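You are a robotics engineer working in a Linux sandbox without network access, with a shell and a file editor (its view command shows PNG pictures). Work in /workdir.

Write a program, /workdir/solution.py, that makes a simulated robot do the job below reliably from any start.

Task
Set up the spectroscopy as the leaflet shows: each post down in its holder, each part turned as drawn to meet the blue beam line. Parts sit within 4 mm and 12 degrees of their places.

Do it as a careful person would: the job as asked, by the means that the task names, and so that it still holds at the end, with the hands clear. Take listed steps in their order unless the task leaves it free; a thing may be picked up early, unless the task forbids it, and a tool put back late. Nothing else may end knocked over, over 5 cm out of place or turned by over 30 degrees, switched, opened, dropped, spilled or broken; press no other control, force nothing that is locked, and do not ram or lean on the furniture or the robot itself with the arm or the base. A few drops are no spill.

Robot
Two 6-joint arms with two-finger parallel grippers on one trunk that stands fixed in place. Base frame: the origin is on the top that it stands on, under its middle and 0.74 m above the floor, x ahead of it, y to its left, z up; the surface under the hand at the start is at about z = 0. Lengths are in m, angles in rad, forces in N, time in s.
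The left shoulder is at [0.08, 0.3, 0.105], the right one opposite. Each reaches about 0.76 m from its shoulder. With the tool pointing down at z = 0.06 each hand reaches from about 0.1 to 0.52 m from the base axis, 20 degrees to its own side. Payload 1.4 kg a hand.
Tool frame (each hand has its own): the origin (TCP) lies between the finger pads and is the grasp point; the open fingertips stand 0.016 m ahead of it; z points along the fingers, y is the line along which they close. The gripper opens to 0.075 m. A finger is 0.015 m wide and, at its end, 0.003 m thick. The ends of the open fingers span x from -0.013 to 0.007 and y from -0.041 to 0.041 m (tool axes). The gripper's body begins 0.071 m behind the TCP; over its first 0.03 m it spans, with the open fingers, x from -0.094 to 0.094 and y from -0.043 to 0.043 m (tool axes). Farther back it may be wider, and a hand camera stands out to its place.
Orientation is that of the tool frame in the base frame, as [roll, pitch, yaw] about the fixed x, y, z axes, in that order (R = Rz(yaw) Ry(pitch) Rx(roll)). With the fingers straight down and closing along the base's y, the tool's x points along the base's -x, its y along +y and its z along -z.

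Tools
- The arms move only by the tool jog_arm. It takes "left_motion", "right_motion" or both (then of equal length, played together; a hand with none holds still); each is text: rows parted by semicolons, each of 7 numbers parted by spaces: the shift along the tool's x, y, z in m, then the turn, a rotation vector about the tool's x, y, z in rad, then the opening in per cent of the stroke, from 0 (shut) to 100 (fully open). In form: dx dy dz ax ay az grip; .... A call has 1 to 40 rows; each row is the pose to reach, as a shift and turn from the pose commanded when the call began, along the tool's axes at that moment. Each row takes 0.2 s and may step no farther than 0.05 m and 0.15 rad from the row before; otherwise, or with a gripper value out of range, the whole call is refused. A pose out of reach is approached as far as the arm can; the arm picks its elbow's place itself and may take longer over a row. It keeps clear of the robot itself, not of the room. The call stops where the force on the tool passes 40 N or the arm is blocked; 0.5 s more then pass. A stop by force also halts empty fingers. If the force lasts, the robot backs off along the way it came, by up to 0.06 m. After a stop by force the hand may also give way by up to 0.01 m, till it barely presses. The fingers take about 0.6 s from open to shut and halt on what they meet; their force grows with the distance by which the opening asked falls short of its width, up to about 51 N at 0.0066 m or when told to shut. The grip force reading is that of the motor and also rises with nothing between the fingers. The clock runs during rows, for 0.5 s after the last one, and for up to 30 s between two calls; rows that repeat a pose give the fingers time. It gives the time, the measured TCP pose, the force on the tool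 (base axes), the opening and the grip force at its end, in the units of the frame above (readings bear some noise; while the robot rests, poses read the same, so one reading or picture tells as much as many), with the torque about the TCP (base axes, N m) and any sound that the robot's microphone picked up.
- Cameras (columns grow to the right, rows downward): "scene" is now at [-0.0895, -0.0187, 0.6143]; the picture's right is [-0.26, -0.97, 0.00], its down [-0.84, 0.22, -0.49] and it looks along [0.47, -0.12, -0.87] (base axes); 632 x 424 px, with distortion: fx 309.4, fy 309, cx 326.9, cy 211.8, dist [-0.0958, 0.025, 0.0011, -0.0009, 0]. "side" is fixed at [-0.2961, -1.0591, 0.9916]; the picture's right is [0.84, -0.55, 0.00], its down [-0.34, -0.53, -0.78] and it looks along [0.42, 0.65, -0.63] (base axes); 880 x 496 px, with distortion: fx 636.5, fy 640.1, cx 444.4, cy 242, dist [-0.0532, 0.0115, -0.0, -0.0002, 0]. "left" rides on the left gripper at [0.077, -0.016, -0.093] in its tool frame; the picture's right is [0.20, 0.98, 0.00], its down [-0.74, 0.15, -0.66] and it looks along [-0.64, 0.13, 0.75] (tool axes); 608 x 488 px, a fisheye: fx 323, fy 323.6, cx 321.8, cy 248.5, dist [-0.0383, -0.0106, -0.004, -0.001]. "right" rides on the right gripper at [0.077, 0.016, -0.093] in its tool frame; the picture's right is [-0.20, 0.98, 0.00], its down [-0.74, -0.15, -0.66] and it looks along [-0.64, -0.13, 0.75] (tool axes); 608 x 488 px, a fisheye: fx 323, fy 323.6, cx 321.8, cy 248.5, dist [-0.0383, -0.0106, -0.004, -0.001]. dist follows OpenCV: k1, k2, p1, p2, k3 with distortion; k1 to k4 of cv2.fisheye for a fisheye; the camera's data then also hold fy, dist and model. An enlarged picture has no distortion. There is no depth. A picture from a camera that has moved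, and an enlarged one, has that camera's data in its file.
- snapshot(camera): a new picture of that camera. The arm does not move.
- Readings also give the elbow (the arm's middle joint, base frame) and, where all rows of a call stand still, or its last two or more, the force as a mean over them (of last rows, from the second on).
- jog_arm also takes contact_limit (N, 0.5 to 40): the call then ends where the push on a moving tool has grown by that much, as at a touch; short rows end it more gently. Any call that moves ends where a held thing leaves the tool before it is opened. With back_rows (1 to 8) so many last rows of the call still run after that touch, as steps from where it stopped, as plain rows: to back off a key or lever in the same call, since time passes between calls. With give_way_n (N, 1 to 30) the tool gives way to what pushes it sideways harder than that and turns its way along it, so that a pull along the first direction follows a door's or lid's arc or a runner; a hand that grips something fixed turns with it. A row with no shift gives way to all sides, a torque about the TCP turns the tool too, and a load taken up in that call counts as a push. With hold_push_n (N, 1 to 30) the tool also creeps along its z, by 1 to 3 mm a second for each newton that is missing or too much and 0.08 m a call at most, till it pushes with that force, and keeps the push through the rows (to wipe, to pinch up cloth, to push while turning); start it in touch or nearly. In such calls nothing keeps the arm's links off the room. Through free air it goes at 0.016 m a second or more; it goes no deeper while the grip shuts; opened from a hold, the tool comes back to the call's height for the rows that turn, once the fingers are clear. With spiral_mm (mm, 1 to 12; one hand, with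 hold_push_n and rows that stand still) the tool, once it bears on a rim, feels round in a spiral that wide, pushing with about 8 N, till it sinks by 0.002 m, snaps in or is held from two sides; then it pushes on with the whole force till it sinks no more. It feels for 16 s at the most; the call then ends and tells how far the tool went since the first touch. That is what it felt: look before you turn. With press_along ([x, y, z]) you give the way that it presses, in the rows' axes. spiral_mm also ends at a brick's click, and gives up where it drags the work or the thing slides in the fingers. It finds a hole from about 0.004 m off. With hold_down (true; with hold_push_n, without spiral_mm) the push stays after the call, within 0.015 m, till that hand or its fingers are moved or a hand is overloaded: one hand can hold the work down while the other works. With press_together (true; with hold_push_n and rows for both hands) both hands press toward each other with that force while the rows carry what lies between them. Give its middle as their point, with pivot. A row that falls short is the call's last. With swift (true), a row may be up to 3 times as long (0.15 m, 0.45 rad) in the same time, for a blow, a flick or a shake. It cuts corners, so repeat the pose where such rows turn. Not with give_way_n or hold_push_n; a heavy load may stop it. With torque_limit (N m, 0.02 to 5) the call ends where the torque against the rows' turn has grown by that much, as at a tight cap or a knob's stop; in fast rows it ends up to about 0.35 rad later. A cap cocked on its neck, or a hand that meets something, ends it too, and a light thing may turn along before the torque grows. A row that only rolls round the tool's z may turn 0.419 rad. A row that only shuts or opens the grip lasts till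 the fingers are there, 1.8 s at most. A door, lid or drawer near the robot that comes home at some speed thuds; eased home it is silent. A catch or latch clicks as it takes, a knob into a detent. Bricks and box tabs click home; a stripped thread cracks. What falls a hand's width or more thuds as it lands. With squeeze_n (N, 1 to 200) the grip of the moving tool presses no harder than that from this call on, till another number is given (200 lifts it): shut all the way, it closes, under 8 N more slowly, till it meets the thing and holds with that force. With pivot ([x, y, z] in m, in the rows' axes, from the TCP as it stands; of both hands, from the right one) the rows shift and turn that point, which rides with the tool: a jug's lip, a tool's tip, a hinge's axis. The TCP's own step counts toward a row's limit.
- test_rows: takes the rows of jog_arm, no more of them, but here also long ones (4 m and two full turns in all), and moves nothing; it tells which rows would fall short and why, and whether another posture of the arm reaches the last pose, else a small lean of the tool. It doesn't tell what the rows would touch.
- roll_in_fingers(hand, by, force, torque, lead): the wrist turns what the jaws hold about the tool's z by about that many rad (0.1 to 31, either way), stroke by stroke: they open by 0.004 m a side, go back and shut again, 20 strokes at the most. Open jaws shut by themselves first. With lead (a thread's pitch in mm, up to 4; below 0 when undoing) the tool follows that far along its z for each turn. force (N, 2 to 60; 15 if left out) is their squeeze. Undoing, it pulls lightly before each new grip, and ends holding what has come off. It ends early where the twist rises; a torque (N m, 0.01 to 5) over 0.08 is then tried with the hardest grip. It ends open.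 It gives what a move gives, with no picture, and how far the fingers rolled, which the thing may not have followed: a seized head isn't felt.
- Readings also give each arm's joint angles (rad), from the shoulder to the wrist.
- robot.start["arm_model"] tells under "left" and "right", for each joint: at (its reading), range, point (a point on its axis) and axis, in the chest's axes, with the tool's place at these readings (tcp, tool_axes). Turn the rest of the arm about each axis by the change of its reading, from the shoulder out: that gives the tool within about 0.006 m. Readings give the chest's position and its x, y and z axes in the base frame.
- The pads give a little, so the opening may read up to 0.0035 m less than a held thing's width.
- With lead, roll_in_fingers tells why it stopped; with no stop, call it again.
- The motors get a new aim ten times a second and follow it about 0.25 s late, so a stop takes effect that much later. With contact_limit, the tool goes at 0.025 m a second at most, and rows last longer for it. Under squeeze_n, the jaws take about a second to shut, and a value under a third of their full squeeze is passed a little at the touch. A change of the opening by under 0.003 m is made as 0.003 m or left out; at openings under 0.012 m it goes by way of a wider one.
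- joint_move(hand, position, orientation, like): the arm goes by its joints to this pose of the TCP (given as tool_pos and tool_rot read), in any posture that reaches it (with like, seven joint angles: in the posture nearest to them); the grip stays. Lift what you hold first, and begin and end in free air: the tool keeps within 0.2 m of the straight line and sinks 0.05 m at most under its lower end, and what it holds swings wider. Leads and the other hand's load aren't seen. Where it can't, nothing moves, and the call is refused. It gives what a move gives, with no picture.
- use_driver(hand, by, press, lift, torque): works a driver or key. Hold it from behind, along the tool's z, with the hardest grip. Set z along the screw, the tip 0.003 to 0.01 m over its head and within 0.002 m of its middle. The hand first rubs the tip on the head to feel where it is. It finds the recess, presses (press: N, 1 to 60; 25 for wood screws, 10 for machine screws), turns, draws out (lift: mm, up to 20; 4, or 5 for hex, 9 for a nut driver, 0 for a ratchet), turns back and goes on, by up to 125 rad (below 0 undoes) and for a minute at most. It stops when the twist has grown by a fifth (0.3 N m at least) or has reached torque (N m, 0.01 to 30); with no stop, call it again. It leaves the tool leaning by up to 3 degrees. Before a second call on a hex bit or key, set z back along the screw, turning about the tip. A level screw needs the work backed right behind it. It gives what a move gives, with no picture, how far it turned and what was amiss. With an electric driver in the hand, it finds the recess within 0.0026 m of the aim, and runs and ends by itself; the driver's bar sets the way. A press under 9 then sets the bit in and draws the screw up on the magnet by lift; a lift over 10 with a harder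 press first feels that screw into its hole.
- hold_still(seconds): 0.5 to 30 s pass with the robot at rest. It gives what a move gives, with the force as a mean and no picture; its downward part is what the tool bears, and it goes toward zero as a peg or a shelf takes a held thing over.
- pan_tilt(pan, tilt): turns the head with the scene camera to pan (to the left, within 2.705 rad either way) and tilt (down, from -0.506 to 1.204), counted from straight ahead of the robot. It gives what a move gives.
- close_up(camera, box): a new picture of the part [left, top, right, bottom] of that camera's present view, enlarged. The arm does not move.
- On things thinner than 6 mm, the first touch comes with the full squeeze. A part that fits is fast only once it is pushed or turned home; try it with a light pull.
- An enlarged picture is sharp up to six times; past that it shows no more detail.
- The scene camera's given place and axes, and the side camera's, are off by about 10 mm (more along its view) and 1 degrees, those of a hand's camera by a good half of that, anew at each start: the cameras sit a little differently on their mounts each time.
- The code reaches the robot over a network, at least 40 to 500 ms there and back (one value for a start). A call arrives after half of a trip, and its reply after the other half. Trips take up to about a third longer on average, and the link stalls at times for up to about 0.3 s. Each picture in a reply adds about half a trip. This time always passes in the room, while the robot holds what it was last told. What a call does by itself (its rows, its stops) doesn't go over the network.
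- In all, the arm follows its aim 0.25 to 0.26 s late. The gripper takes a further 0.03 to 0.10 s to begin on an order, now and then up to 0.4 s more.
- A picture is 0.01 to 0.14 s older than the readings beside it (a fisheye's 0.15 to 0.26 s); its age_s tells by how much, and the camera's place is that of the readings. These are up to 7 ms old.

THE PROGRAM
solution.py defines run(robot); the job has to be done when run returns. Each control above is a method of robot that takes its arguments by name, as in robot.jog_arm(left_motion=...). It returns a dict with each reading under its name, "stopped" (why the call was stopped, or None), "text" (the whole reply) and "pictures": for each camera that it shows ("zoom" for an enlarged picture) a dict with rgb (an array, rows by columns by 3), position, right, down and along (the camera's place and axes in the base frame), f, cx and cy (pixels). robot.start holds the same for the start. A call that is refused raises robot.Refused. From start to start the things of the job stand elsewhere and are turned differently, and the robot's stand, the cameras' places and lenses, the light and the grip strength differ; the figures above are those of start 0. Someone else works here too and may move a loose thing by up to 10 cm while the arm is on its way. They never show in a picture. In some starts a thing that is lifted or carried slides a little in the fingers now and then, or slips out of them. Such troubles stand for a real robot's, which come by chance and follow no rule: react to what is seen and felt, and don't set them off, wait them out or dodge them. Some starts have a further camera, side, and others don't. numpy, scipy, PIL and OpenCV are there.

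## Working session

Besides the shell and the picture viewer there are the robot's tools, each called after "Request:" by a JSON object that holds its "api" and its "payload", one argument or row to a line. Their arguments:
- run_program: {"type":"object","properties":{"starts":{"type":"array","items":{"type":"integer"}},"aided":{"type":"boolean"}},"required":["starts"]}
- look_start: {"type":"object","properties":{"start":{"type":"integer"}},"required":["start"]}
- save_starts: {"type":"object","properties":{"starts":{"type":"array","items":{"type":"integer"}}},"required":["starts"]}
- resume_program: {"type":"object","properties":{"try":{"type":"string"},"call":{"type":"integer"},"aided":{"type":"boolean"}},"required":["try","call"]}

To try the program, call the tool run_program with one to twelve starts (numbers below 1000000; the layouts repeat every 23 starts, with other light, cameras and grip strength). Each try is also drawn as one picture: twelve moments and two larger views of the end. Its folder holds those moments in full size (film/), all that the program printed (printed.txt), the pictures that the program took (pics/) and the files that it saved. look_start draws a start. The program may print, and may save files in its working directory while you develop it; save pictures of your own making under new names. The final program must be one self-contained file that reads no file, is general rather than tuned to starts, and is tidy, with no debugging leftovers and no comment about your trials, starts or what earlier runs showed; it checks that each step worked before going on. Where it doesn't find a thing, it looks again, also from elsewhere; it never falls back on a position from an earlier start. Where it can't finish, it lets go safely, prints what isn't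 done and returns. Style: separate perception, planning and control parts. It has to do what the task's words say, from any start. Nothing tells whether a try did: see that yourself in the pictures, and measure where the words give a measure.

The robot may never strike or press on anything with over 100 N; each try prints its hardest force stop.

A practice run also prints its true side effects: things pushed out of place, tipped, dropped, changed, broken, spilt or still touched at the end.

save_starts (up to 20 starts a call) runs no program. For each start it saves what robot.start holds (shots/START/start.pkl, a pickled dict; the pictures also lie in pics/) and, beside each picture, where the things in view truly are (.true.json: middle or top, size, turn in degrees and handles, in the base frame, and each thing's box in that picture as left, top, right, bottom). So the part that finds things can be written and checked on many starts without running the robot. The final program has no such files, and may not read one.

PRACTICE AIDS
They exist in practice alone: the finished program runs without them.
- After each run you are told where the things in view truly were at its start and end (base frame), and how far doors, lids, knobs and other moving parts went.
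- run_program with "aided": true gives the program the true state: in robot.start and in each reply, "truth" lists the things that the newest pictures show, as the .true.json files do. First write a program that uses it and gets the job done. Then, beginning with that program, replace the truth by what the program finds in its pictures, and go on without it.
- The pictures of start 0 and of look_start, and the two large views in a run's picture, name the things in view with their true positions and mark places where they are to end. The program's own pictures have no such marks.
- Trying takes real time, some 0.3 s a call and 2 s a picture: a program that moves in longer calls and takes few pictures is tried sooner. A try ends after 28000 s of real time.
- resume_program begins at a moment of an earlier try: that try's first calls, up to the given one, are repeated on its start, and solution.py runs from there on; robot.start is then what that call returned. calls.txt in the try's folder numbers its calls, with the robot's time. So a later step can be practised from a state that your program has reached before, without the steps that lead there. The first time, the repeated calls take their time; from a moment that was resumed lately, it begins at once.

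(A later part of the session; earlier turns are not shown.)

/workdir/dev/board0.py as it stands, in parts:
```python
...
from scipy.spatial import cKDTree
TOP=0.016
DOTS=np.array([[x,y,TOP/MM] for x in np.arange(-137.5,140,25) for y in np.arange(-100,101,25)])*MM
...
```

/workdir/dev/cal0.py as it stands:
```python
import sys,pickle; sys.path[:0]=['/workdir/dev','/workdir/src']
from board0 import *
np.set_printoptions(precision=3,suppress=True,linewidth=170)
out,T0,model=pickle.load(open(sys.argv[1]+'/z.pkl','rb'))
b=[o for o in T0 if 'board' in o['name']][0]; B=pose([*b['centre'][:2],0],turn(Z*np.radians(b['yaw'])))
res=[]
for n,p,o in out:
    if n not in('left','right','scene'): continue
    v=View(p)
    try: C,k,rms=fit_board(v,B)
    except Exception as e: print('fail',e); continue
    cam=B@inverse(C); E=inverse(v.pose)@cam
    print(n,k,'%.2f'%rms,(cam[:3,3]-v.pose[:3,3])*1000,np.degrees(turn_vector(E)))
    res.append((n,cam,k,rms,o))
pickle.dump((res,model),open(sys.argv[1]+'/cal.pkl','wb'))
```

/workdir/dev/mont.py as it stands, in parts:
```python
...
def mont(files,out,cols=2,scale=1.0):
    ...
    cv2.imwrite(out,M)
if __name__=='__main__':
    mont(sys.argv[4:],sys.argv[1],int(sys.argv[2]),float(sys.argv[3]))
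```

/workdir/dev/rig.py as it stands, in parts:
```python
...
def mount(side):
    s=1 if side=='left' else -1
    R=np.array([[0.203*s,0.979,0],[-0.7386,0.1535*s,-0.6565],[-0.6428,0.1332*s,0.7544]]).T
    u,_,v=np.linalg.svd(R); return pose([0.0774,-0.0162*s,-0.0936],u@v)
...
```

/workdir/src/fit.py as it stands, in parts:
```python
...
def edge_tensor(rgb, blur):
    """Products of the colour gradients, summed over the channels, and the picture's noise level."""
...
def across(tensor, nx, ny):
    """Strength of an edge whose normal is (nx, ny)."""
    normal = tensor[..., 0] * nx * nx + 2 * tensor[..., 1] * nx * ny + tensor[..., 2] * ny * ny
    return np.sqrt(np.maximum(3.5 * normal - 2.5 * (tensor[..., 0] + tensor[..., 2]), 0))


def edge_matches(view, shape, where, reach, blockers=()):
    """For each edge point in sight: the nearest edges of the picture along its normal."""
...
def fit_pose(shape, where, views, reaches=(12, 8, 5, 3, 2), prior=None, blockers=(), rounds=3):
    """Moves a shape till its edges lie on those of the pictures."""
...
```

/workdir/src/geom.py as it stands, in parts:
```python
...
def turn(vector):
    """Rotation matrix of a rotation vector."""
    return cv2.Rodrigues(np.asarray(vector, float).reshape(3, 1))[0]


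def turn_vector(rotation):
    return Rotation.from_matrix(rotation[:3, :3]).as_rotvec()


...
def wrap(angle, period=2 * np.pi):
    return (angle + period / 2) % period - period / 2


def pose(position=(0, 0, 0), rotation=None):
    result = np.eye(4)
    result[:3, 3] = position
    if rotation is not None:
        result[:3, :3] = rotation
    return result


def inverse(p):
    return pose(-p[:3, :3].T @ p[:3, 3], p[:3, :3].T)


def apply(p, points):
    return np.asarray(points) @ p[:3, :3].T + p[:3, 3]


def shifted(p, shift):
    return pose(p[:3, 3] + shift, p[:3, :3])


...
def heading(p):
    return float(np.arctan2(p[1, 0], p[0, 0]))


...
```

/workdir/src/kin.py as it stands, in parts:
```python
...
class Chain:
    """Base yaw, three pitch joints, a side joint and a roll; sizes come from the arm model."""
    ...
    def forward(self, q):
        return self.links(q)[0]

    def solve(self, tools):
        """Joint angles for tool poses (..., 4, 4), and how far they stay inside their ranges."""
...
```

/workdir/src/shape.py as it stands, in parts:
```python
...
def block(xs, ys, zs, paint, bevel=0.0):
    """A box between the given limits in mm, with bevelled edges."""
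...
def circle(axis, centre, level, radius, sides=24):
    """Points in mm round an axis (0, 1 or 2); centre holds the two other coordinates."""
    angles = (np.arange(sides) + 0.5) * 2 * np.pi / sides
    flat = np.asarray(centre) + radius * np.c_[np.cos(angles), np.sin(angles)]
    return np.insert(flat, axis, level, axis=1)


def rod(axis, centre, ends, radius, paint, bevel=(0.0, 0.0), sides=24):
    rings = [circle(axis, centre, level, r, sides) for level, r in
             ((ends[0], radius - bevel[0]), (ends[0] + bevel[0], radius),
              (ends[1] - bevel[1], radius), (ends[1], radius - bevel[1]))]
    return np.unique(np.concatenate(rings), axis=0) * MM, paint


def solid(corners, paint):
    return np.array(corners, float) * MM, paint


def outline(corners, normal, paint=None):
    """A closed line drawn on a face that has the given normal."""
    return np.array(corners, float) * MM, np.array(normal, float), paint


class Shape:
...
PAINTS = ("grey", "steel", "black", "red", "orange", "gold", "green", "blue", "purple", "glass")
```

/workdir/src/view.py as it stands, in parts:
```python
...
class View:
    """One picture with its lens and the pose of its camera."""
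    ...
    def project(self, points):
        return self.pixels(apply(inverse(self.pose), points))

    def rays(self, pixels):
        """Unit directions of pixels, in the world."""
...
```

View /tmp/a.png

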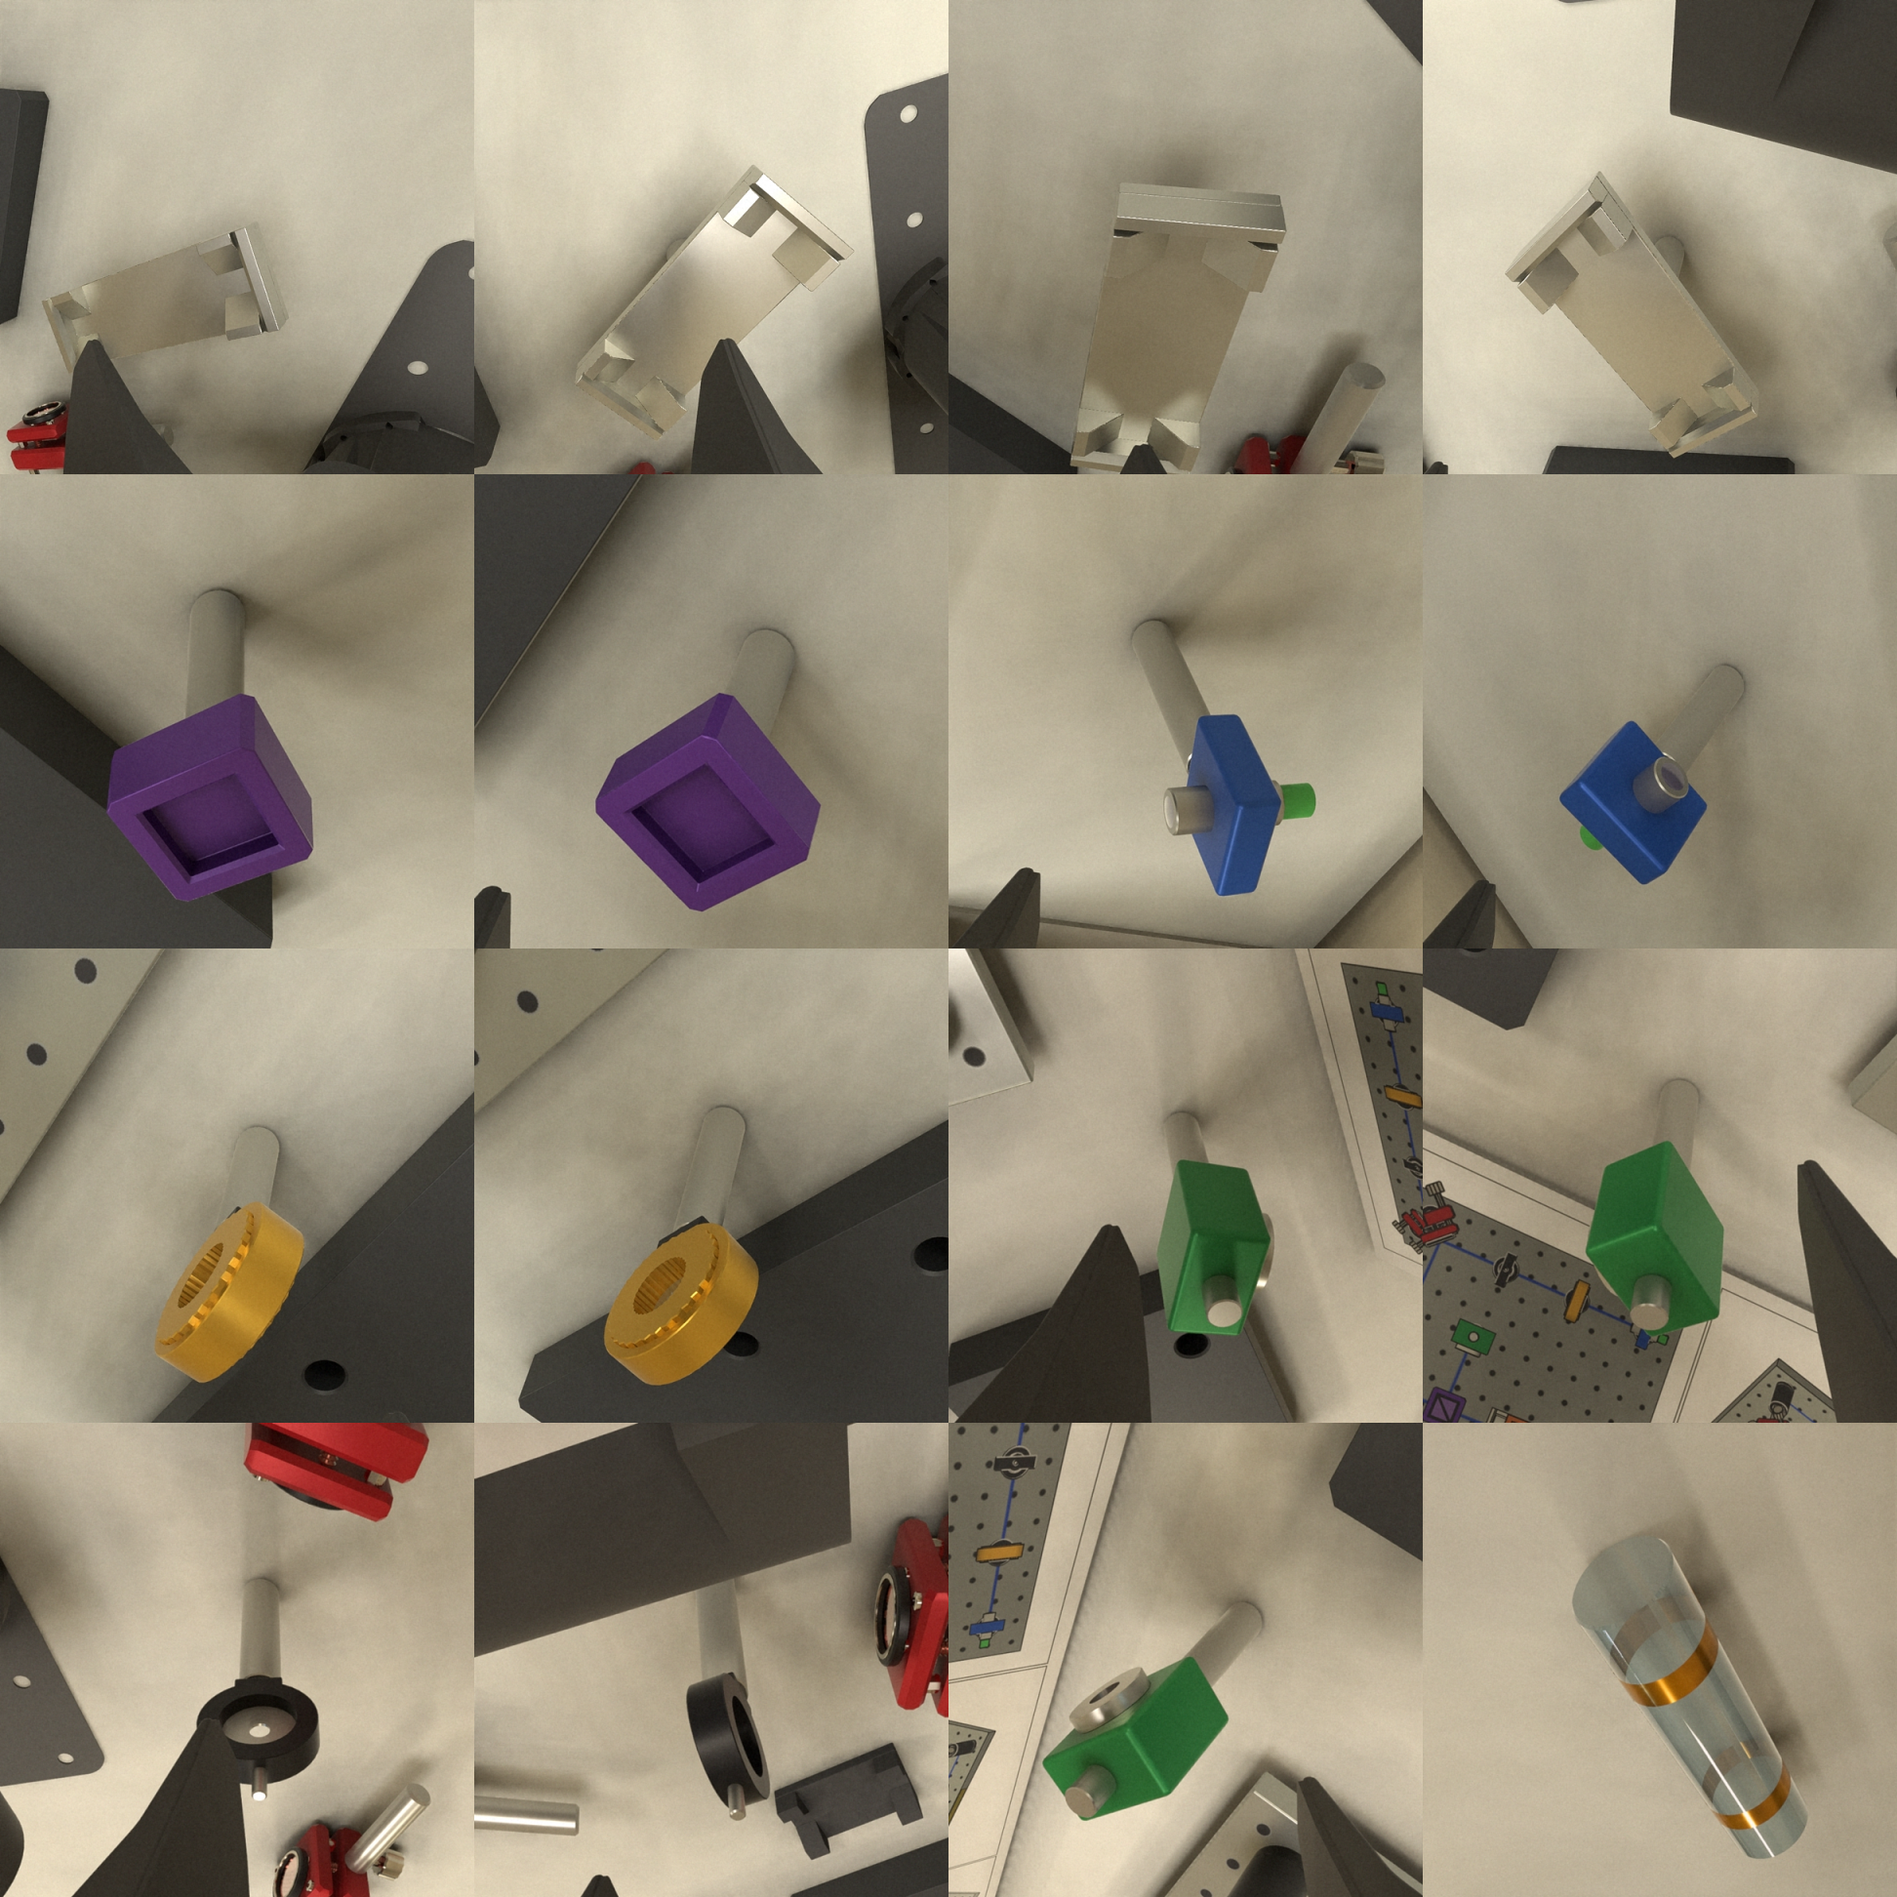

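```bash
cd /workdir; cat > dev/pm.py <<'E'
"""parametric part models for dimension fitting"""
from fit import *
def post(L,p): return rod(2,(0,0),(0,L),p.get('pr',6),'steel',(p.get('pb',1.0),0))
def sq(h,z): return [(-h,-h,z),(h,-h,z),(h,h,z),(-h,h,z)]
def mirror(p):
    s=p['s']; z0,z1=p['z0'],97; zc=(z0+z1)/2; k=p['k']; b=p['b']
    P=[post(z0,p),block((-22,22),(-p['t'],p['t']),(z0,z0+p['arm']),'red',b),block(sorted((s*22,s*(22-p['arm']))),(-p['t'],p['t']),(z0,z1),'red',b),
       block((-p['fw'],p['fw']),(p['f0'],p['f1']),(zc-p['fw'],zc+p['fw']),'red',p['fb']),rod(1,(0,zc),(p['f1'],p['r1']),p['rr'],'black')]
    for a in (1,-1):
        P+=[rod(1,(a*s*k,zc+a*k),(-p['k0'],p['f0']),p['sr'],'steel',sides=16),rod(1,(a*s*k,zc+a*k),(-p['k1'],-p['k0']),p['kr'],'steel',sides=16)]
    return P,[outline(circle(1,(0,zc),p['r1'],p['ri']),Y)]
def table(p):
    h,c=p['h'],p['c']; o=[(a*h,b*(h-c)) for a in(-1,1) for b in(-1,1)]; o+=[(y,x) for x,y in o]; w=p['w']; zf=p['zf']
    P=[post(p['z0'],p),solid([(x,y,z) for x,y in o for z in(p['z0'],zf)],'purple')]
    for R in (np.eye(2),-np.eye(2),np.array([[0,1],[-1,0]]),np.array([[0,-1],[1,0]])):
        pts=[(h,s*(h-c),z) for s in(-1,1) for z in(zf,70)]+[(h-c/2,s*(h-c/2),z) for s in(-1,1) for z in(zf,70)]+[(w,s*w,z) for s in(-1,1) for z in(zf,70-p['cd'])]+[(p['w2'],s*p['w2'],70) for s in(-1,1)]
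        P.append(solid([(*(R@[x,y]),z) for x,y,z in pts],'purple'))
    return P,[]
def detector(p):
    return [post(p['z0'],p),block((-p['w'],p['w']),(-p['t'],p['t']),(p['z0'],p['z1']),'green',p['b']),rod(2,(0,0),(p['z1'],105),p['cr'],'steel',sides=16),rod(1,(0,p['zc']),(p['t'],p['y1']),p['r'],'steel')],[outline(circle(1,(0,p['zc']),p['y1'],p['ri']),Y)]
def collimator(p):
    zc=(p['z0']+92)/2
    return [post(p['z0'],p),block((-p['w'],p['w']),(-p['t'],p['t']),(p['z0'],92),'blue',p['b']),rod(1,(0,zc),(p['t'],p['y1']),p['r1'],'steel',sides=16),rod(1,(0,zc),(-p['y2'],-p['t']),p['r2'],'steel',sides=16),rod(1,(0,zc),(-p['y3'],-p['y2']),p['r3'],'green',sides=16)],[]
def waveplate(p):
    zc=96-p['r']
    return [post(p['z0'],p),block((-p['bw'],p['bw']),(-p['bt'],p['bt']),(p['z0'],p['z1']),'black'),rod(1,(0,zc),(-p['t'],p['t']),p['r'],'gold',sides=32),rod(1,(0,zc),(-p['t2'],p['t2']),p['r2'],'gold')],[outline(circle(1,(0,zc),s*p['t2'],p['ri']),s*Y) for s in(-1,1)]
def iris(p):
    zc=p['zc']
    return [post(p['z0'],p),block((-p['bw'],p['bw']),(-p['bt'],p['bt']),(p['z0'],p['z1']),'black'),rod(1,(0,zc),(-p['t'],p['t']),p['r'],'black',sides=32),rod(2,(0,0),(zc+p['r']-1,101),p['lr'],'steel',sides=16)],[outline(circle(1,(0,zc),s*p['t'],p['ri']),s*Y) for s in(-1,1)]
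def cradle(p):
    z0,z1=p['z0'],p['z1']; w=p['w']
    P=[post(z0,p),block((-43,43),(-w,w),(z0,z1),'steel')]
    for s in(-1,1):
        P.append(block(sorted((s*p['xi'],s*43)),(-w,w),(z1,p['ze']),'steel'))
        for t in(-1,1): P.append(solid([(s*x,t*y,z) for x in(p['v0'],p['v1']) for y,z in((p['y0'],z1),(p['y0'],z1+p['lip']),(p['y1'],p['zv']),(w,p['zv']),(w,z1))],'steel'))
    return P,[]
def jacket(p):
    L,w,t=p['L'],p['w'],p['t']
    return [block((-L,L),(-w,w),(p['h']-p['tt'],p['h']),'orange')]+[block((-L,L),sorted((s*w,s*(w-t))),(0,p['h']),'orange') for s in(-1,1)],[outline([(a*p['px'],b*p['py'],p['h']) for a,b in((-1,-1),(1,-1),(1,1),(-1,1))],Z)]
def cell(p):
    return [rod(0,(0,12.5),(-p['L'],p['L']),p['r'],'glass')]+[rod(0,(0,12.5),sorted((s*p['b0'],s*p['b1'])),p['r']+0.2,'gold') for s in(-1,1)],[]
def cube(p):
    h=p['h']; d=p['d']; e=p['e']
    return [block((-h,h),(-h,h),(0,2*h),'glass'),solid([(s*e+t*d,-s*e+t*d,z) for s in(-1,1) for t in(-1,1) for z in(2*h-.1,2*h+.2)],'black')],[]
G={'mirror':(mirror,dict(s=1,z0=53,arm=15,t=6,b=1.8,fw=20,f0=10,f1=17,fb=1.5,r1=21,rr=14,ri=11,k=15,k0=22,k1=31,sr=2.7,kr=7,pr=6,pb=1)),
'table':(table,dict(h=16,c=2,z0=52,zf=65,w=10.5,w2=12,cd=1.5,pr=6,pb=1)),
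'detector':(detector,dict(z0=55,z1=95,w=18,t=11,b=1,cr=4.8,zc=75,y1=16,r=11,ri=5,pr=6,pb=1)),
'collimator':(collimator,dict(z0=58,w=17,t=5,b=1,y1=16,r1=5.5,y2=13,r2=5.5,y3=24,r3=4,pr=6,pb=1)),
'waveplate':(waveplate,dict(z0=52,z1=56,bw=7,bt=6,t=6,r=21,t2=7.5,r2=18,ri=8,pr=6,pb=1)),
'iris':(iris,dict(z0=56,z1=60,bw=6,bt=5,t=5,r=17,zc=75,lr=2,ri=11,pr=6,pb=1)),
'cradle':(cradle,dict(z0=55,z1=60,w=18,xi=39,ze=71,v0=26,v1=38,y0=3,lip=0.3,y1=14,zv=70,pr=6,pb=1)),
'jacket':(jacket,dict(L=26.5,w=17.5,t=4,tt=4,h=31,px=22,py=13)),
'cell':(cell,dict(L=37.5,r=12.5,b0=18,b1=24)),
'cube':(cube,dict(h=10,d=0.6,e=9))}
E
cat > src/search.py <<'E'
from fit import *
#--
def paint_maps(rgb, white):
    """How well each pixel fits each paint, from 0 to 1."""
    balanced = cv2.GaussianBlur(rgb.astype(np.float32), (0, 0), 0.8) / np.asarray(white, np.float32)
    hue, saturation, value = cv2.split(cv2.cvtColor(balanced, cv2.COLOR_RGB2HSV))
    def ramp(x, a, b): return np.clip((x - a) / (b - a), 0, 1)
    vivid = ramp(saturation, 0.25, 0.45) * ramp(saturation * value, 0.06, 0.12)
    def tone(a, b): return vivid * ramp(np.abs((hue - (a + b) / 2 + 180) % 360 - 180), (b - a) / 2 + 7, (b - a) / 2)
    dark = ramp(value, 0.48, 0.36) * (1 - vivid)
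    plain = (1 - dark) * (1 - vivid)
    maps = dict(grey=plain, steel=1 - vivid - 0.5 * dark, glass=plain, black=dark, red=tone(-20, 5), orange=tone(13, 40),
                gold=tone(30, 55), green=tone(105, 160), blue=tone(200, 235), purple=tone(255, 295))
    return np.stack([maps[p] for p in PAINTS])
E
python3 dev/cal0.py runs/008_start11 >/dev/null; cat > dev/cal2.py <<'E'
from board0 import *
def calibrate(res,model,h):
    ch=Chain(model[h],np.array([0,0,0.1049])); D=[r for r in res if r[0]==h and r[2]>30]
    Q=np.array([ch.solve(r[4]['read'])[0] for r in D])
    def cam(x,q): return pose(x[6:9],turn(x[9:12]))@ch.forward(q+x[12:])@mount(h)@pose(x[:3],turn(x[3:6]))
    def f(x):
        out=[np.r_[(r[1][:3,3]-cam(x,q)[:3,3])*1000,np.degrees(turn_vector(inverse(cam(x,q))@r[1]))*4] for r,q in zip(D,Q)]
        return np.r_[np.ravel(out),x[:3]*150,x[3:6]*80,x[6:9]*300,x[9:12]*150,x[12:]*30]
    r=least_squares(f,np.zeros(18),loss='soft_l1'); x=r.x
    print(h,len(D),'rms',np.sqrt(np.mean(r.fun[:6*len(D)]**2)).round(2),'mount',(x[:3]*1e3).round(1),np.degrees(x[3:6]).round(2),'world',(x[6:9]*1e3).round(1),np.degrees(x[9:12]).round(2),'q',np.degrees(x[12:]).round(2))
    return lambda read:cam(x,ch.solve(read)[0])
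E
sed -i 's/^TOP=0.016/TOP=0.019/' dev/board0.py; python3 dev/cal0.py runs/008_start11 >/dev/null
cat > dev/init_parts.py <<'E'
import sys,pickle; sys.path[:0]=['/workdir/dev','/workdir/src']
from cal2 import *; from pm import *; from mont import mont
def overlay(v,S,T,crop=True,size=400):
    m=edge_matches(v,S,T,2); u=m['pixel']; lo,hi=u.min(0)-12,u.max(0)+12; c=(lo+hi)/2; k=size/max(hi-lo)
    M=np.array([[k,0,size/2-k*c[0]],[0,k,size/2-k*c[1]]]); im=cv2.warpAffine(v.rgb[:,:,::-1],M,(size,size),flags=cv2.INTER_CUBIC)
    ok=(m['clear']*(np.abs(m['offset'])<1.5)).max(1)>0.3
    for p,o in zip(u@M[:,:2].T+M[:,2],ok): cv2.circle(im,tuple((p*16).astype(int)),16,(255,255,0) if o else (255,0,255),-1,cv2.LINE_AA,4)
    return im
def score(v,S,T):
    m=edge_matches(v,S,T,3); return (m['weight']*(m['clear']*np.exp(-.5*(m['offset']/1.0)**2)).max(1)).sum()/m['weight'].sum()
def shift_search(v,S,T,R=50):
    if not hasattr(v,'coarse'):
        t,n=edge_tensor(cv2.resize(v.rgb,None,fx=1/3,fy=1/3,interpolation=cv2.INTER_AREA),0.8); a=np.arange(8)*np.pi/8
        v.coarse=np.stack([cv2.GaussianBlur(cv2.dilate((lambda s:s/(s+0.02+2*n))(across(t,np.float32(np.cos(x)),np.float32(np.sin(x)))),np.ones((2,2))),(0,0),0.8) for x in a]); v.coarse=np.pad(v.coarse,((0,0),(60,60),(60,60)))
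    m=edge_matches(v,S,T,1); r=R//3; k=np.round(np.arctan2(m['normal'][:,1],m['normal'][:,0])/(np.pi/8)).astype(int)%8; p=np.round((m['pixel']-1)/3).astype(int)+60-r
    W=np.lib.stride_tricks.sliding_window_view(v.coarse,(2*r+1,2*r+1),(1,2))[k,p[:,1],p[:,0]]; sc=np.tensordot(m['weight'],W,1)/m['weight'].sum()
    y,x=np.unravel_index(sc.argmax(),sc.shape); c=apply(T,S.middle); u=v.project(c)
    return sc.max(),shifted(T,v.rays(u+3*np.array([x-r,y-r]))*np.linalg.norm(c-v.pose[:3,3])+v.pose[:3,3]-c)
if __name__=='__main__':
    out,T0,model=pickle.load(open('runs/008_start11/z.pkl','rb')); res,_=pickle.load(open('runs/008_start11/cal.pkl','rb'))
    cal={h:calibrate(res,model,h) for h in('left','right')}; data=[]
    for n,p,o in out:
        if n=='part': v=View(p); v.pose=cal[o['hand']](o['read']); data.append((v,o['o']))
    for s in (22,11):
        for c,n,p,o in pickle.load(open(f'runs/006_start{s}/z.pkl','rb')):
            if n!='all' and 'rest' not in n: v=View(p); v.far=True; data.append((v,o))
    found={}
    for v,o in data:
        name=o['name'].split()[-1]; f,p=G[name]; best=None
        for s in ((1,-1) if name=='mirror' else (1,)):
            S=Shape(*f(dict(p,s=s)))
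            Rs=[turn(Z*np.radians(o['yaw']+a)) for a in (0,180)]
            if name=='mirror': Rs=[turn(Z*np.radians(o['yaw']+a))@turn(Y*-s*np.pi/2) for a in (0,90,180,270)]
            if name=='cube': Rs=[turn(Z*np.radians(o['yaw']+a)) for a in (0,90)]
            for R in Rs:
                T=pose(np.array(o['centre'])-R@S.middle,R)
                try:
                    sc,T=shift_search(v,S,T,90 if hasattr(v,'far') else 45)
                    ref=T.copy(); pr=lambda w,c:(np.diag([200]*3+[60]*3),np.r_[200*(apply(w,S.middle)-apply(ref,S.middle)),60*turn_vector(w[:3,:3]@ref[:3,:3].T)])
                    T=fit_pose(S,T,[v],prior=pr); sc=score(v,S,T)
                except Exception as e: continue
                if best is None or sc>best[0]: best=(sc,s,T,round(np.degrees(wrap(heading(pose(rotation=R@turn(Y*s*np.pi/2) if name=='mirror' else R))-np.radians(o['yaw'])))))
        if best: found.setdefault(name,[]).append((v,*best))
    for n,L in found.items(): print(n,[(round(l[1],2),l[2],l[4]) for l in L])
    for L in found.values():
        for l in L:
            for a in ('coarse','tensor'): l[0].__dict__.pop(a,None)
    pickle.dump(found,open('dev/found.pkl','wb'))
E
time python3 dev/init_parts.py | sed 's/np.float64//g'
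```

```text
left 10 rms 0.61 mount [ 3.  -2.5  4.5] [-0.22 -0.17 -0.25] world [-1.7  1.5 -3.8] [ 0.24 -1.02  0.15] q [-0.34  0.76  0.39 -1.14 -1.2   0.02]
right 10 rms 0.47 mount [ 1.  2. -5.] [-0.42 -0.06 -0.14] world [-0.9 -1.3 -3.4] [-0.29 -0.54 -0.07] q [ 0.21  0.41  0.47 -0.89  0.08 -0.29]
cradle [((0.41), 1, 0), ((0.44), 1, 0), ((0.42), 1, 180), ((0.42), 1, 180), ((0.49), 1, -180), ((0.24), 1, -180), ((0.51), 1, 180), ((0.5), 1, 180)]
mirror [((0.09), -1, -180), ((0.08), -1, -180), ((0.11), 1, 90), ((0.09), 1, 90), ((0.12), -1, 90), ((0.06), 1, 0), ((0.1), 1, 90), ((0.08), -1, -90), ((0.1), -1, 180), ((0.11), 1, 90), ((0.09), 1, 0), ((0.09), -1, 180), ((0.12), -1, 0), ((0.15), -1, 0), ((0.13), -1, 0), ((0.12), -1, 0), ((0.12), -1, 0), ((0.12), -1, -180), ((0.14), 1, -90), ((0.1), -1, 0), ((0.11), -1, 180), ((0.18), -1, 90), ((0.1), -1, 0), ((0.13), 1, 90)]
table [((0.48), 1, 0), ((0.53), 1, 180), ((0.4), 1, 180), ((0.47), 1, 0), ((0.38), 1, 0), ((0.48), 1, 0), ((0.43), 1, -180), ((0.54), 1, 0), ((0.58), 1, 0)]
collimator [((0.47), 1, -180), ((0.59), 1, -180), ((0.44), 1, 0), ((0.42), 1, -180), ((0.58), 1, -180), ((0.56), 1, -180), ((0.36), 1, -180), ((0.63), 1, -180), ((0.72), 1, -180)]
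waveplate [((0.58), 1, 180), ((0.51), 1, 0), ((0.61), 1, 0), ((0.56), 1, 0), ((0.43), 1, 180), ((0.57), 1, 0), ((0.61), 1, 0), ((0.62), 1, 180), ((0.57), 1, 180)]
detector [((0.43), 1, -180), ((0.47), 1, -180), ((0.42), 1, -180), ((0.49), 1, -180), ((0.43), 1, -180), ((0.61), 1, -180), ((0.49), 1, -180), ((0.55), 1, -180), ((0.56), 1, -180)]
iris [((0.52), 1, -180), ((0.53), 1, -180), ((0.65), 1, 0), ((0.6), 1, 0), ((0.44), 1, -180), ((0.7), 1, -180), ((0.65), 1, 0), ((0.7), 1, 0), ((0.06), 1, 0)]
cell [((0.58), 1, 180), ((0.67), 1, 180), ((0.77), 1, 180), ((0.69), 1, 0), ((0.68), 1, 180)]
cube [((0.78), 1, 0), ((0.74), 1, 0), ((0.68), 1, 0), ((0.72), 1, 0)]
jacket [((0.82), 1, 0), ((0.79), 1, -180), ((0.82), 1, 0), ((0.78), 1, -180)]
real	0m14.993s
user	0m25.060s
sys	0m0.935s
```

```bash
cd /workdir; sed -i "s/for a in (0,90,180,270)\]/for a in range(0,360,12)]/; s/for s in ((1,-1) if name=='mirror' else (1,)):/for s in ((1,-1) if name=='mirror' else (1,)):/" dev/init_parts.py; export OMP_NUM_THREADS=1 OPENBLAS_NUM_THREADS=1; time python3 dev/init_parts.py | sed 's/np.float64//g' | grep mirror
cat > dev/fitdims.py <<'E'
import sys,pickle; sys.path[:0]=['/workdir/dev','/workdir/src']
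from init_parts import *
found=pickle.load(open('/workdir/dev/found.pkl','rb'))
def piece_offsets(f,p,p2,S,idx):
    # motion of edge samples = motion of their line ends, found by interpolation from nearest model segments
    P,O=f(p); P2,O2=f(p2); A=np.concatenate([a[0] for a in P+O]); B=np.concatenate([a[0] for a in P2+O2])
    return A,B
def run(name,fixed=(),minscore=0.33,iters=(5,4,3,3,2,2),p=None):
    f,p0=G[name]; p=dict(p or p0); L=[[l[0],l[3]] for l in found[name] if l[1]>minscore]
    if name=='mirror':
        s=np.sign(sum(l[2] for l in found[name] if l[1]>minscore)); p['s']=s; L=[[l[0],l[3]] for l in found[name] if l[1]>minscore and l[2]==s]
    keys=[k for k in p if k not in fixed and k!='s']
    for reach in iters:
        S=Shape(*f(p),spacing=1.2*MM); dS=[]
        for k in keys:
            S2=Shape(*f(dict(p,**{k:p[k]+0.02})),spacing=0.5*MM); 
            d,i=cKDTree(np.c_[S2.edge]).query(S.edge,k=6); cand=S2.edge[i]-S.edge[:,None]; t=S2.edge_along[i]; cand=cand-t*(cand*t).sum(-1,keepdims=True)
            cost=np.linalg.norm(cand,axis=-1)+1e-2*(1-np.abs((t*S.edge_along[:,None]).sum(-1))); j=cost.argmin(1); dd=cand[np.arange(len(j)),j]/0.02; dd[np.linalg.norm(dd,axis=1)>3*MM]=0; dS.append(dd)
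        dS=np.array(dS); H=np.eye(len(keys))*3; g=np.zeros(len(keys))
        for l in L:
            v=l[0]; ref=l[1]; w=(300 if hasattr(v,'far') else 30)
            pr=lambda W,c:(np.diag([w]*3+[w/3]*3),np.r_[w*(apply(W,S.middle)-apply(ref,S.middle)),w/3*turn_vector(W[:3,:3]@ref[:3,:3].T)])
            T=l[1]=fit_pose(S,l[1],[v],reaches=(reach,),prior=pr); m=edge_matches(v,S,T,reach); pts=apply(T,S.edge[m['number']]); u=v.project(pts)
            J=np.stack([((v.project(pts+1e-4*a)-u)*m['normal']).sum(1)/1e-4 for a in np.eye(3)],1); Jp=np.c_[J,np.cross(pts-apply(T,S.middle),J)]; Jk=np.einsum('knd,nd->nk',dS[:,m['number']],J@T[:3,:3])
            vote=(m['clear']*(.15+m['strong'])*np.exp(-.5*(m['offset']/(reach/2))**2))**2; tot=vote.sum(1)+1e-12; r=(vote*m['offset']).sum(1)/tot; W=m['weight']*np.sqrt(tot)/(np.sqrt(tot)+.15)
            A=Jp.T@(Jp*W[:,None])+np.diag([w*w]*3+[w*w/9]*3); Bm=Jp.T@(Jk*W[:,None]); Ai=np.linalg.inv(A)
            H+=Jk.T@(Jk*W[:,None])-Bm.T@Ai@Bm; g+=Jk.T@(W*r)-Bm.T@Ai@(Jp.T@(W*r))
        x=np.clip(np.linalg.solve(H,g)*1.3,-1,1)
        for k,d in zip(keys,x): p[k]=float(p[k]+d)
    S=Shape(*f(p),spacing=1.2*MM)
    for l in L: l[1]=fit_pose(S,l[1],[l[0]],reaches=(2,2))
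    print(name,{k:round(float(x),2) for k,x in p.items()},np.round([score(l[0],S,l[1]) for l in L],2))
    return p,[overlay(l[0],S,l[1],size=480) for l in L]
if __name__=='__main__':
    ims=[]
    for n in sys.argv[2:]:
        fixed={'jacket':('L',),'cell':('L',),'cube':('h',),'table':('h',),'cradle':(),'waveplate':('r',),'iris':('r',),'collimator':('w',),'detector':('w',)}.get(n,())
        ims+=run(n,fixed,iters=(8,7,6,5,4,3,3,2,2),minscore=0.2 if n=='mirror' else 0.33)[1][:int(sys.argv[1])]
    mont(ims,'/tmp/a.png',4,1)
E
time python3 dev/fitdims.py 12 mirror
```

```text
mirror [((0.33), 1, 48), ((0.31), 1, 48), ((0.26), 1, 48), ((0.29), 1, 48), ((0.3), 1, 48), ((0.16), 1, 12), ((0.25), 1, 48), ((0.29), 1, 48), ((0.32), 1, 48), ((0.27), 1, 48), ((0.3), 1, 48), ((0.34), 1, 48), ((0.36), 1, 48), ((0.42), 1, 48), ((0.36), 1, 48), ((0.12), -1, 0), ((0.33), 1, 48), ((0.32), 1, 48), ((0.37), 1, 48), ((0.41), 1, 48), ((0.18), -1, 48), ((0.37), 1, 48), ((0.14), 1, 168), ((0.13), -1, 24)]
mirror {'s': 1.0, 'z0': 52.66, 'arm': 16.11, 't': 6.89, 'b': 1.85, 'fw': 20.37, 'f0': 11.5, 'f1': 20.36, 'fb': 1.95, 'r1': 21.78, 'rr': 14.45, 'ri': 10.0, 'k': 14.35, 'k0': 20.41, 'k1': 30.72, 'sr': 2.38, 'kr': 6.87, 'pr': 6.35, 'pb': 1.18} [0.58 0.57 0.59 0.58 0.56 0.45 0.58 0.55 0.52 0.32 0.58 0.6  0.61 0.61
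 0.6  0.57 0.59 0.62 0.62]
real	0m41.556s
user	0m40.625s
sys	0m0.790s

real	0m29.776s
user	0m28.078s
sys	0m1.636s
```

View /tmp/a.png

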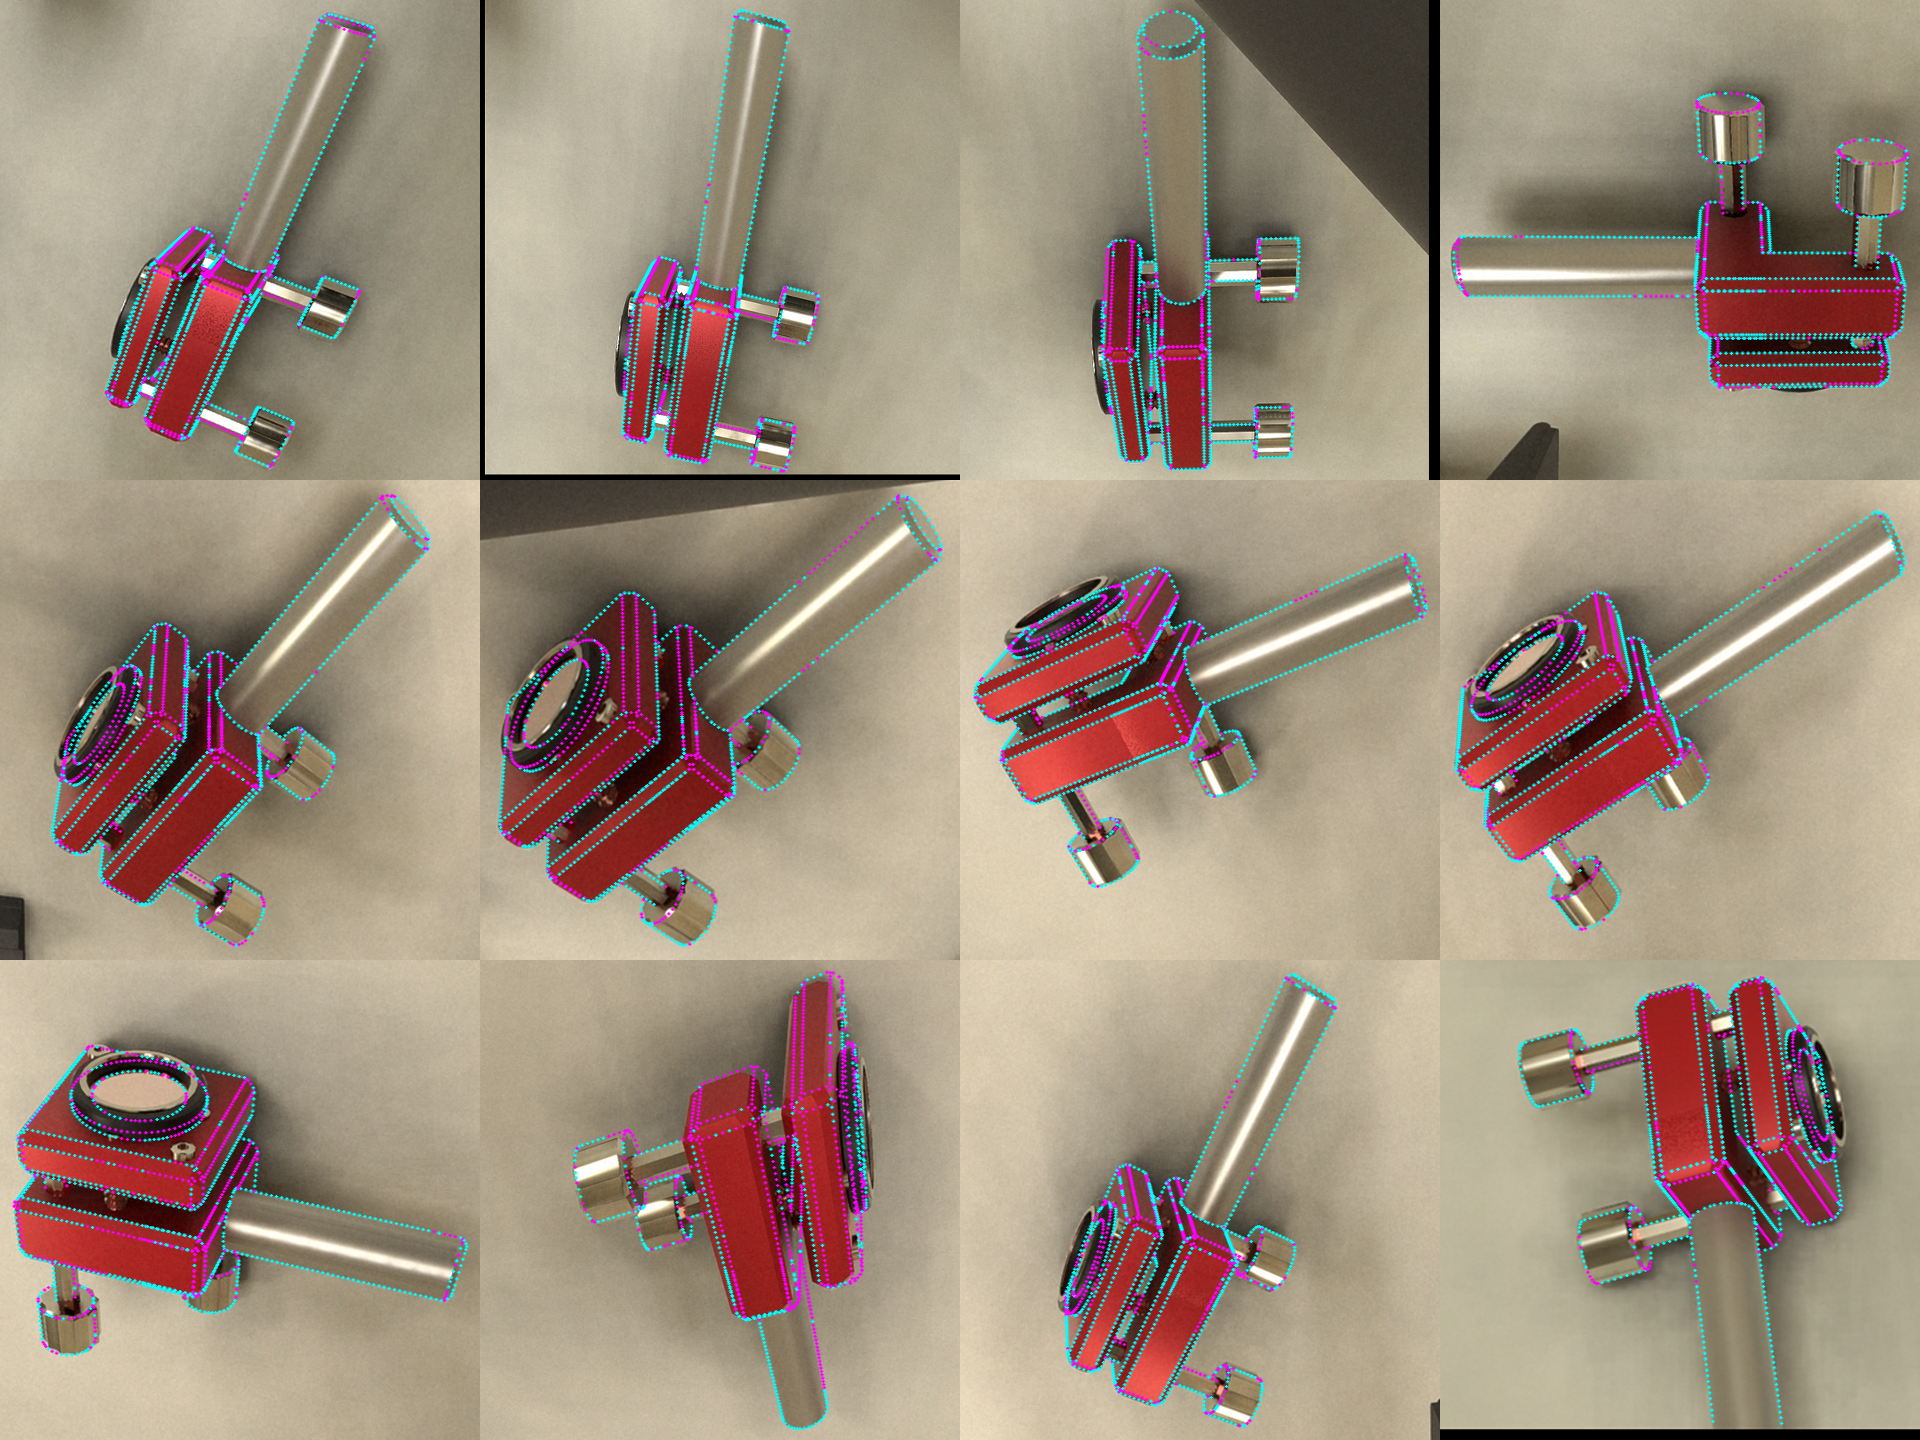

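```bash
cd /workdir; export OMP_NUM_THREADS=1 OPENBLAS_NUM_THREADS=1
sed -i "s/dict(s=1,z0=53.*pr=6,pb=1)),/dict(s=1,z0=53,arm=16,t=7,b=2,fw=20.4,f0=11.5,f1=20.5,fb=2,r1=24.5,rr=14.5,ri=11,k=14.4,k0=20.5,k1=30.7,sr=2.4,kr=6.9,pr=6.35,pb=1.2)),/; s/pr=6,pb=1/pr=6.35,pb=1.2/" dev/pm.py
(python3 dev/fitdims.py 2 mirror table detector collimator waveplate iris; cp /tmp/a.png /tmp/b.png; python3 dev/fitdims.py 4 cradle jacket cell cube)
```

```text
mirror {'s': 1.0, 'z0': 52.56, 'arm': 16.24, 't': 6.9, 'b': 1.93, 'fw': 20.39, 'f0': 11.47, 'f1': 20.4, 'fb': 2.0, 'r1': 24.36, 'rr': 14.07, 'ri': 11.51, 'k': 14.03, 'k0': 20.45, 'k1': 30.27, 'sr': 2.86, 'kr': 7.31, 'pr': 6.34, 'pb': 1.16} [0.62 0.65 0.6  0.57 0.61 0.53 0.66 0.61 0.58 0.55 0.66 0.65 0.62 0.64
 0.64 0.62 0.63 0.63 0.68]
table {'h': 16.0, 'c': 1.94, 'z0': 55.36, 'zf': 65.0, 'w': 10.07, 'w2': 11.17, 'cd': 3.58, 'pr': 6.3, 'pb': 1.03} [0.66 0.79 0.71 0.71 0.77 0.68 0.61 0.72 0.74]
detector {'z0': 56.7, 'z1': 93.79, 'w': 18.0, 't': 10.74, 'b': 0.18, 'cr': 4.94, 'zc': 75.18, 'y1': 16.24, 'r': 12.24, 'ri': 5.05, 'pr': 6.34, 'pb': -0.03} [0.61 0.64 0.6  0.62 0.63 0.75 0.74 0.67 0.73]
collimator {'z0': 58.14, 'w': 17.0, 't': 5.89, 'b': 1.09, 'y1': 15.87, 'r1': 6.09, 'y2': 13.95, 'r2': 6.07, 'y3': 24.24, 'r3': 4.56, 'pr': 6.25, 'pb': -0.17} [0.68 0.76 0.58 0.64 0.74 0.75 0.68 0.74 0.82]
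waveplate {'z0': 52.0, 'z1': 54.99, 'bw': 7.95, 'bt': 5.97, 't': 5.97, 'r': 21.0, 't2': 7.51, 'r2': 18.25, 'ri': 9.0, 'pr': 6.23, 'pb': -0.17} [0.61 0.66 0.65 0.65 0.53 0.69 0.65 0.65 0.68]
iris {'z0': 56.81, 'z1': 56.74, 'bw': 6.99, 'bt': 4.94, 't': 4.96, 'r': 17.0, 'zc': 75.32, 'lr': 2.06, 'ri': 11.04, 'pr': 6.27, 'pb': -0.02} [0.49 0.59 0.67 0.62 0.48 0.71 0.71 0.74]
cradle {'z0': 55.88, 'z1': 60.46, 'w': 18.01, 'xi': 39.98, 'ze': 70.86, 'v0': 27.15, 'v1': 38.14, 'y0': 4.4, 'lip': 0.19, 'y1': 14.32, 'zv': 70.6, 'pr': 6.48, 'pb': -0.22} [0.54 0.62 0.54 0.62 0.68 0.65 0.65]
jacket {'L': 26.5, 'w': 17.54, 't': 4.13, 'tt': 4.32, 'h': 31.49, 'px': 21.55, 'py': 13.22} [0.85 0.83 0.85 0.83]
cell {'L': 37.5, 'r': 12.19, 'b0': 18.17, 'b1': 23.96} [0.58 0.76 0.77 0.69 0.67]
cube {'h': 10.0, 'd': 0.8, 'e': 9.59} [0.79 0.76 0.72 0.79]
```

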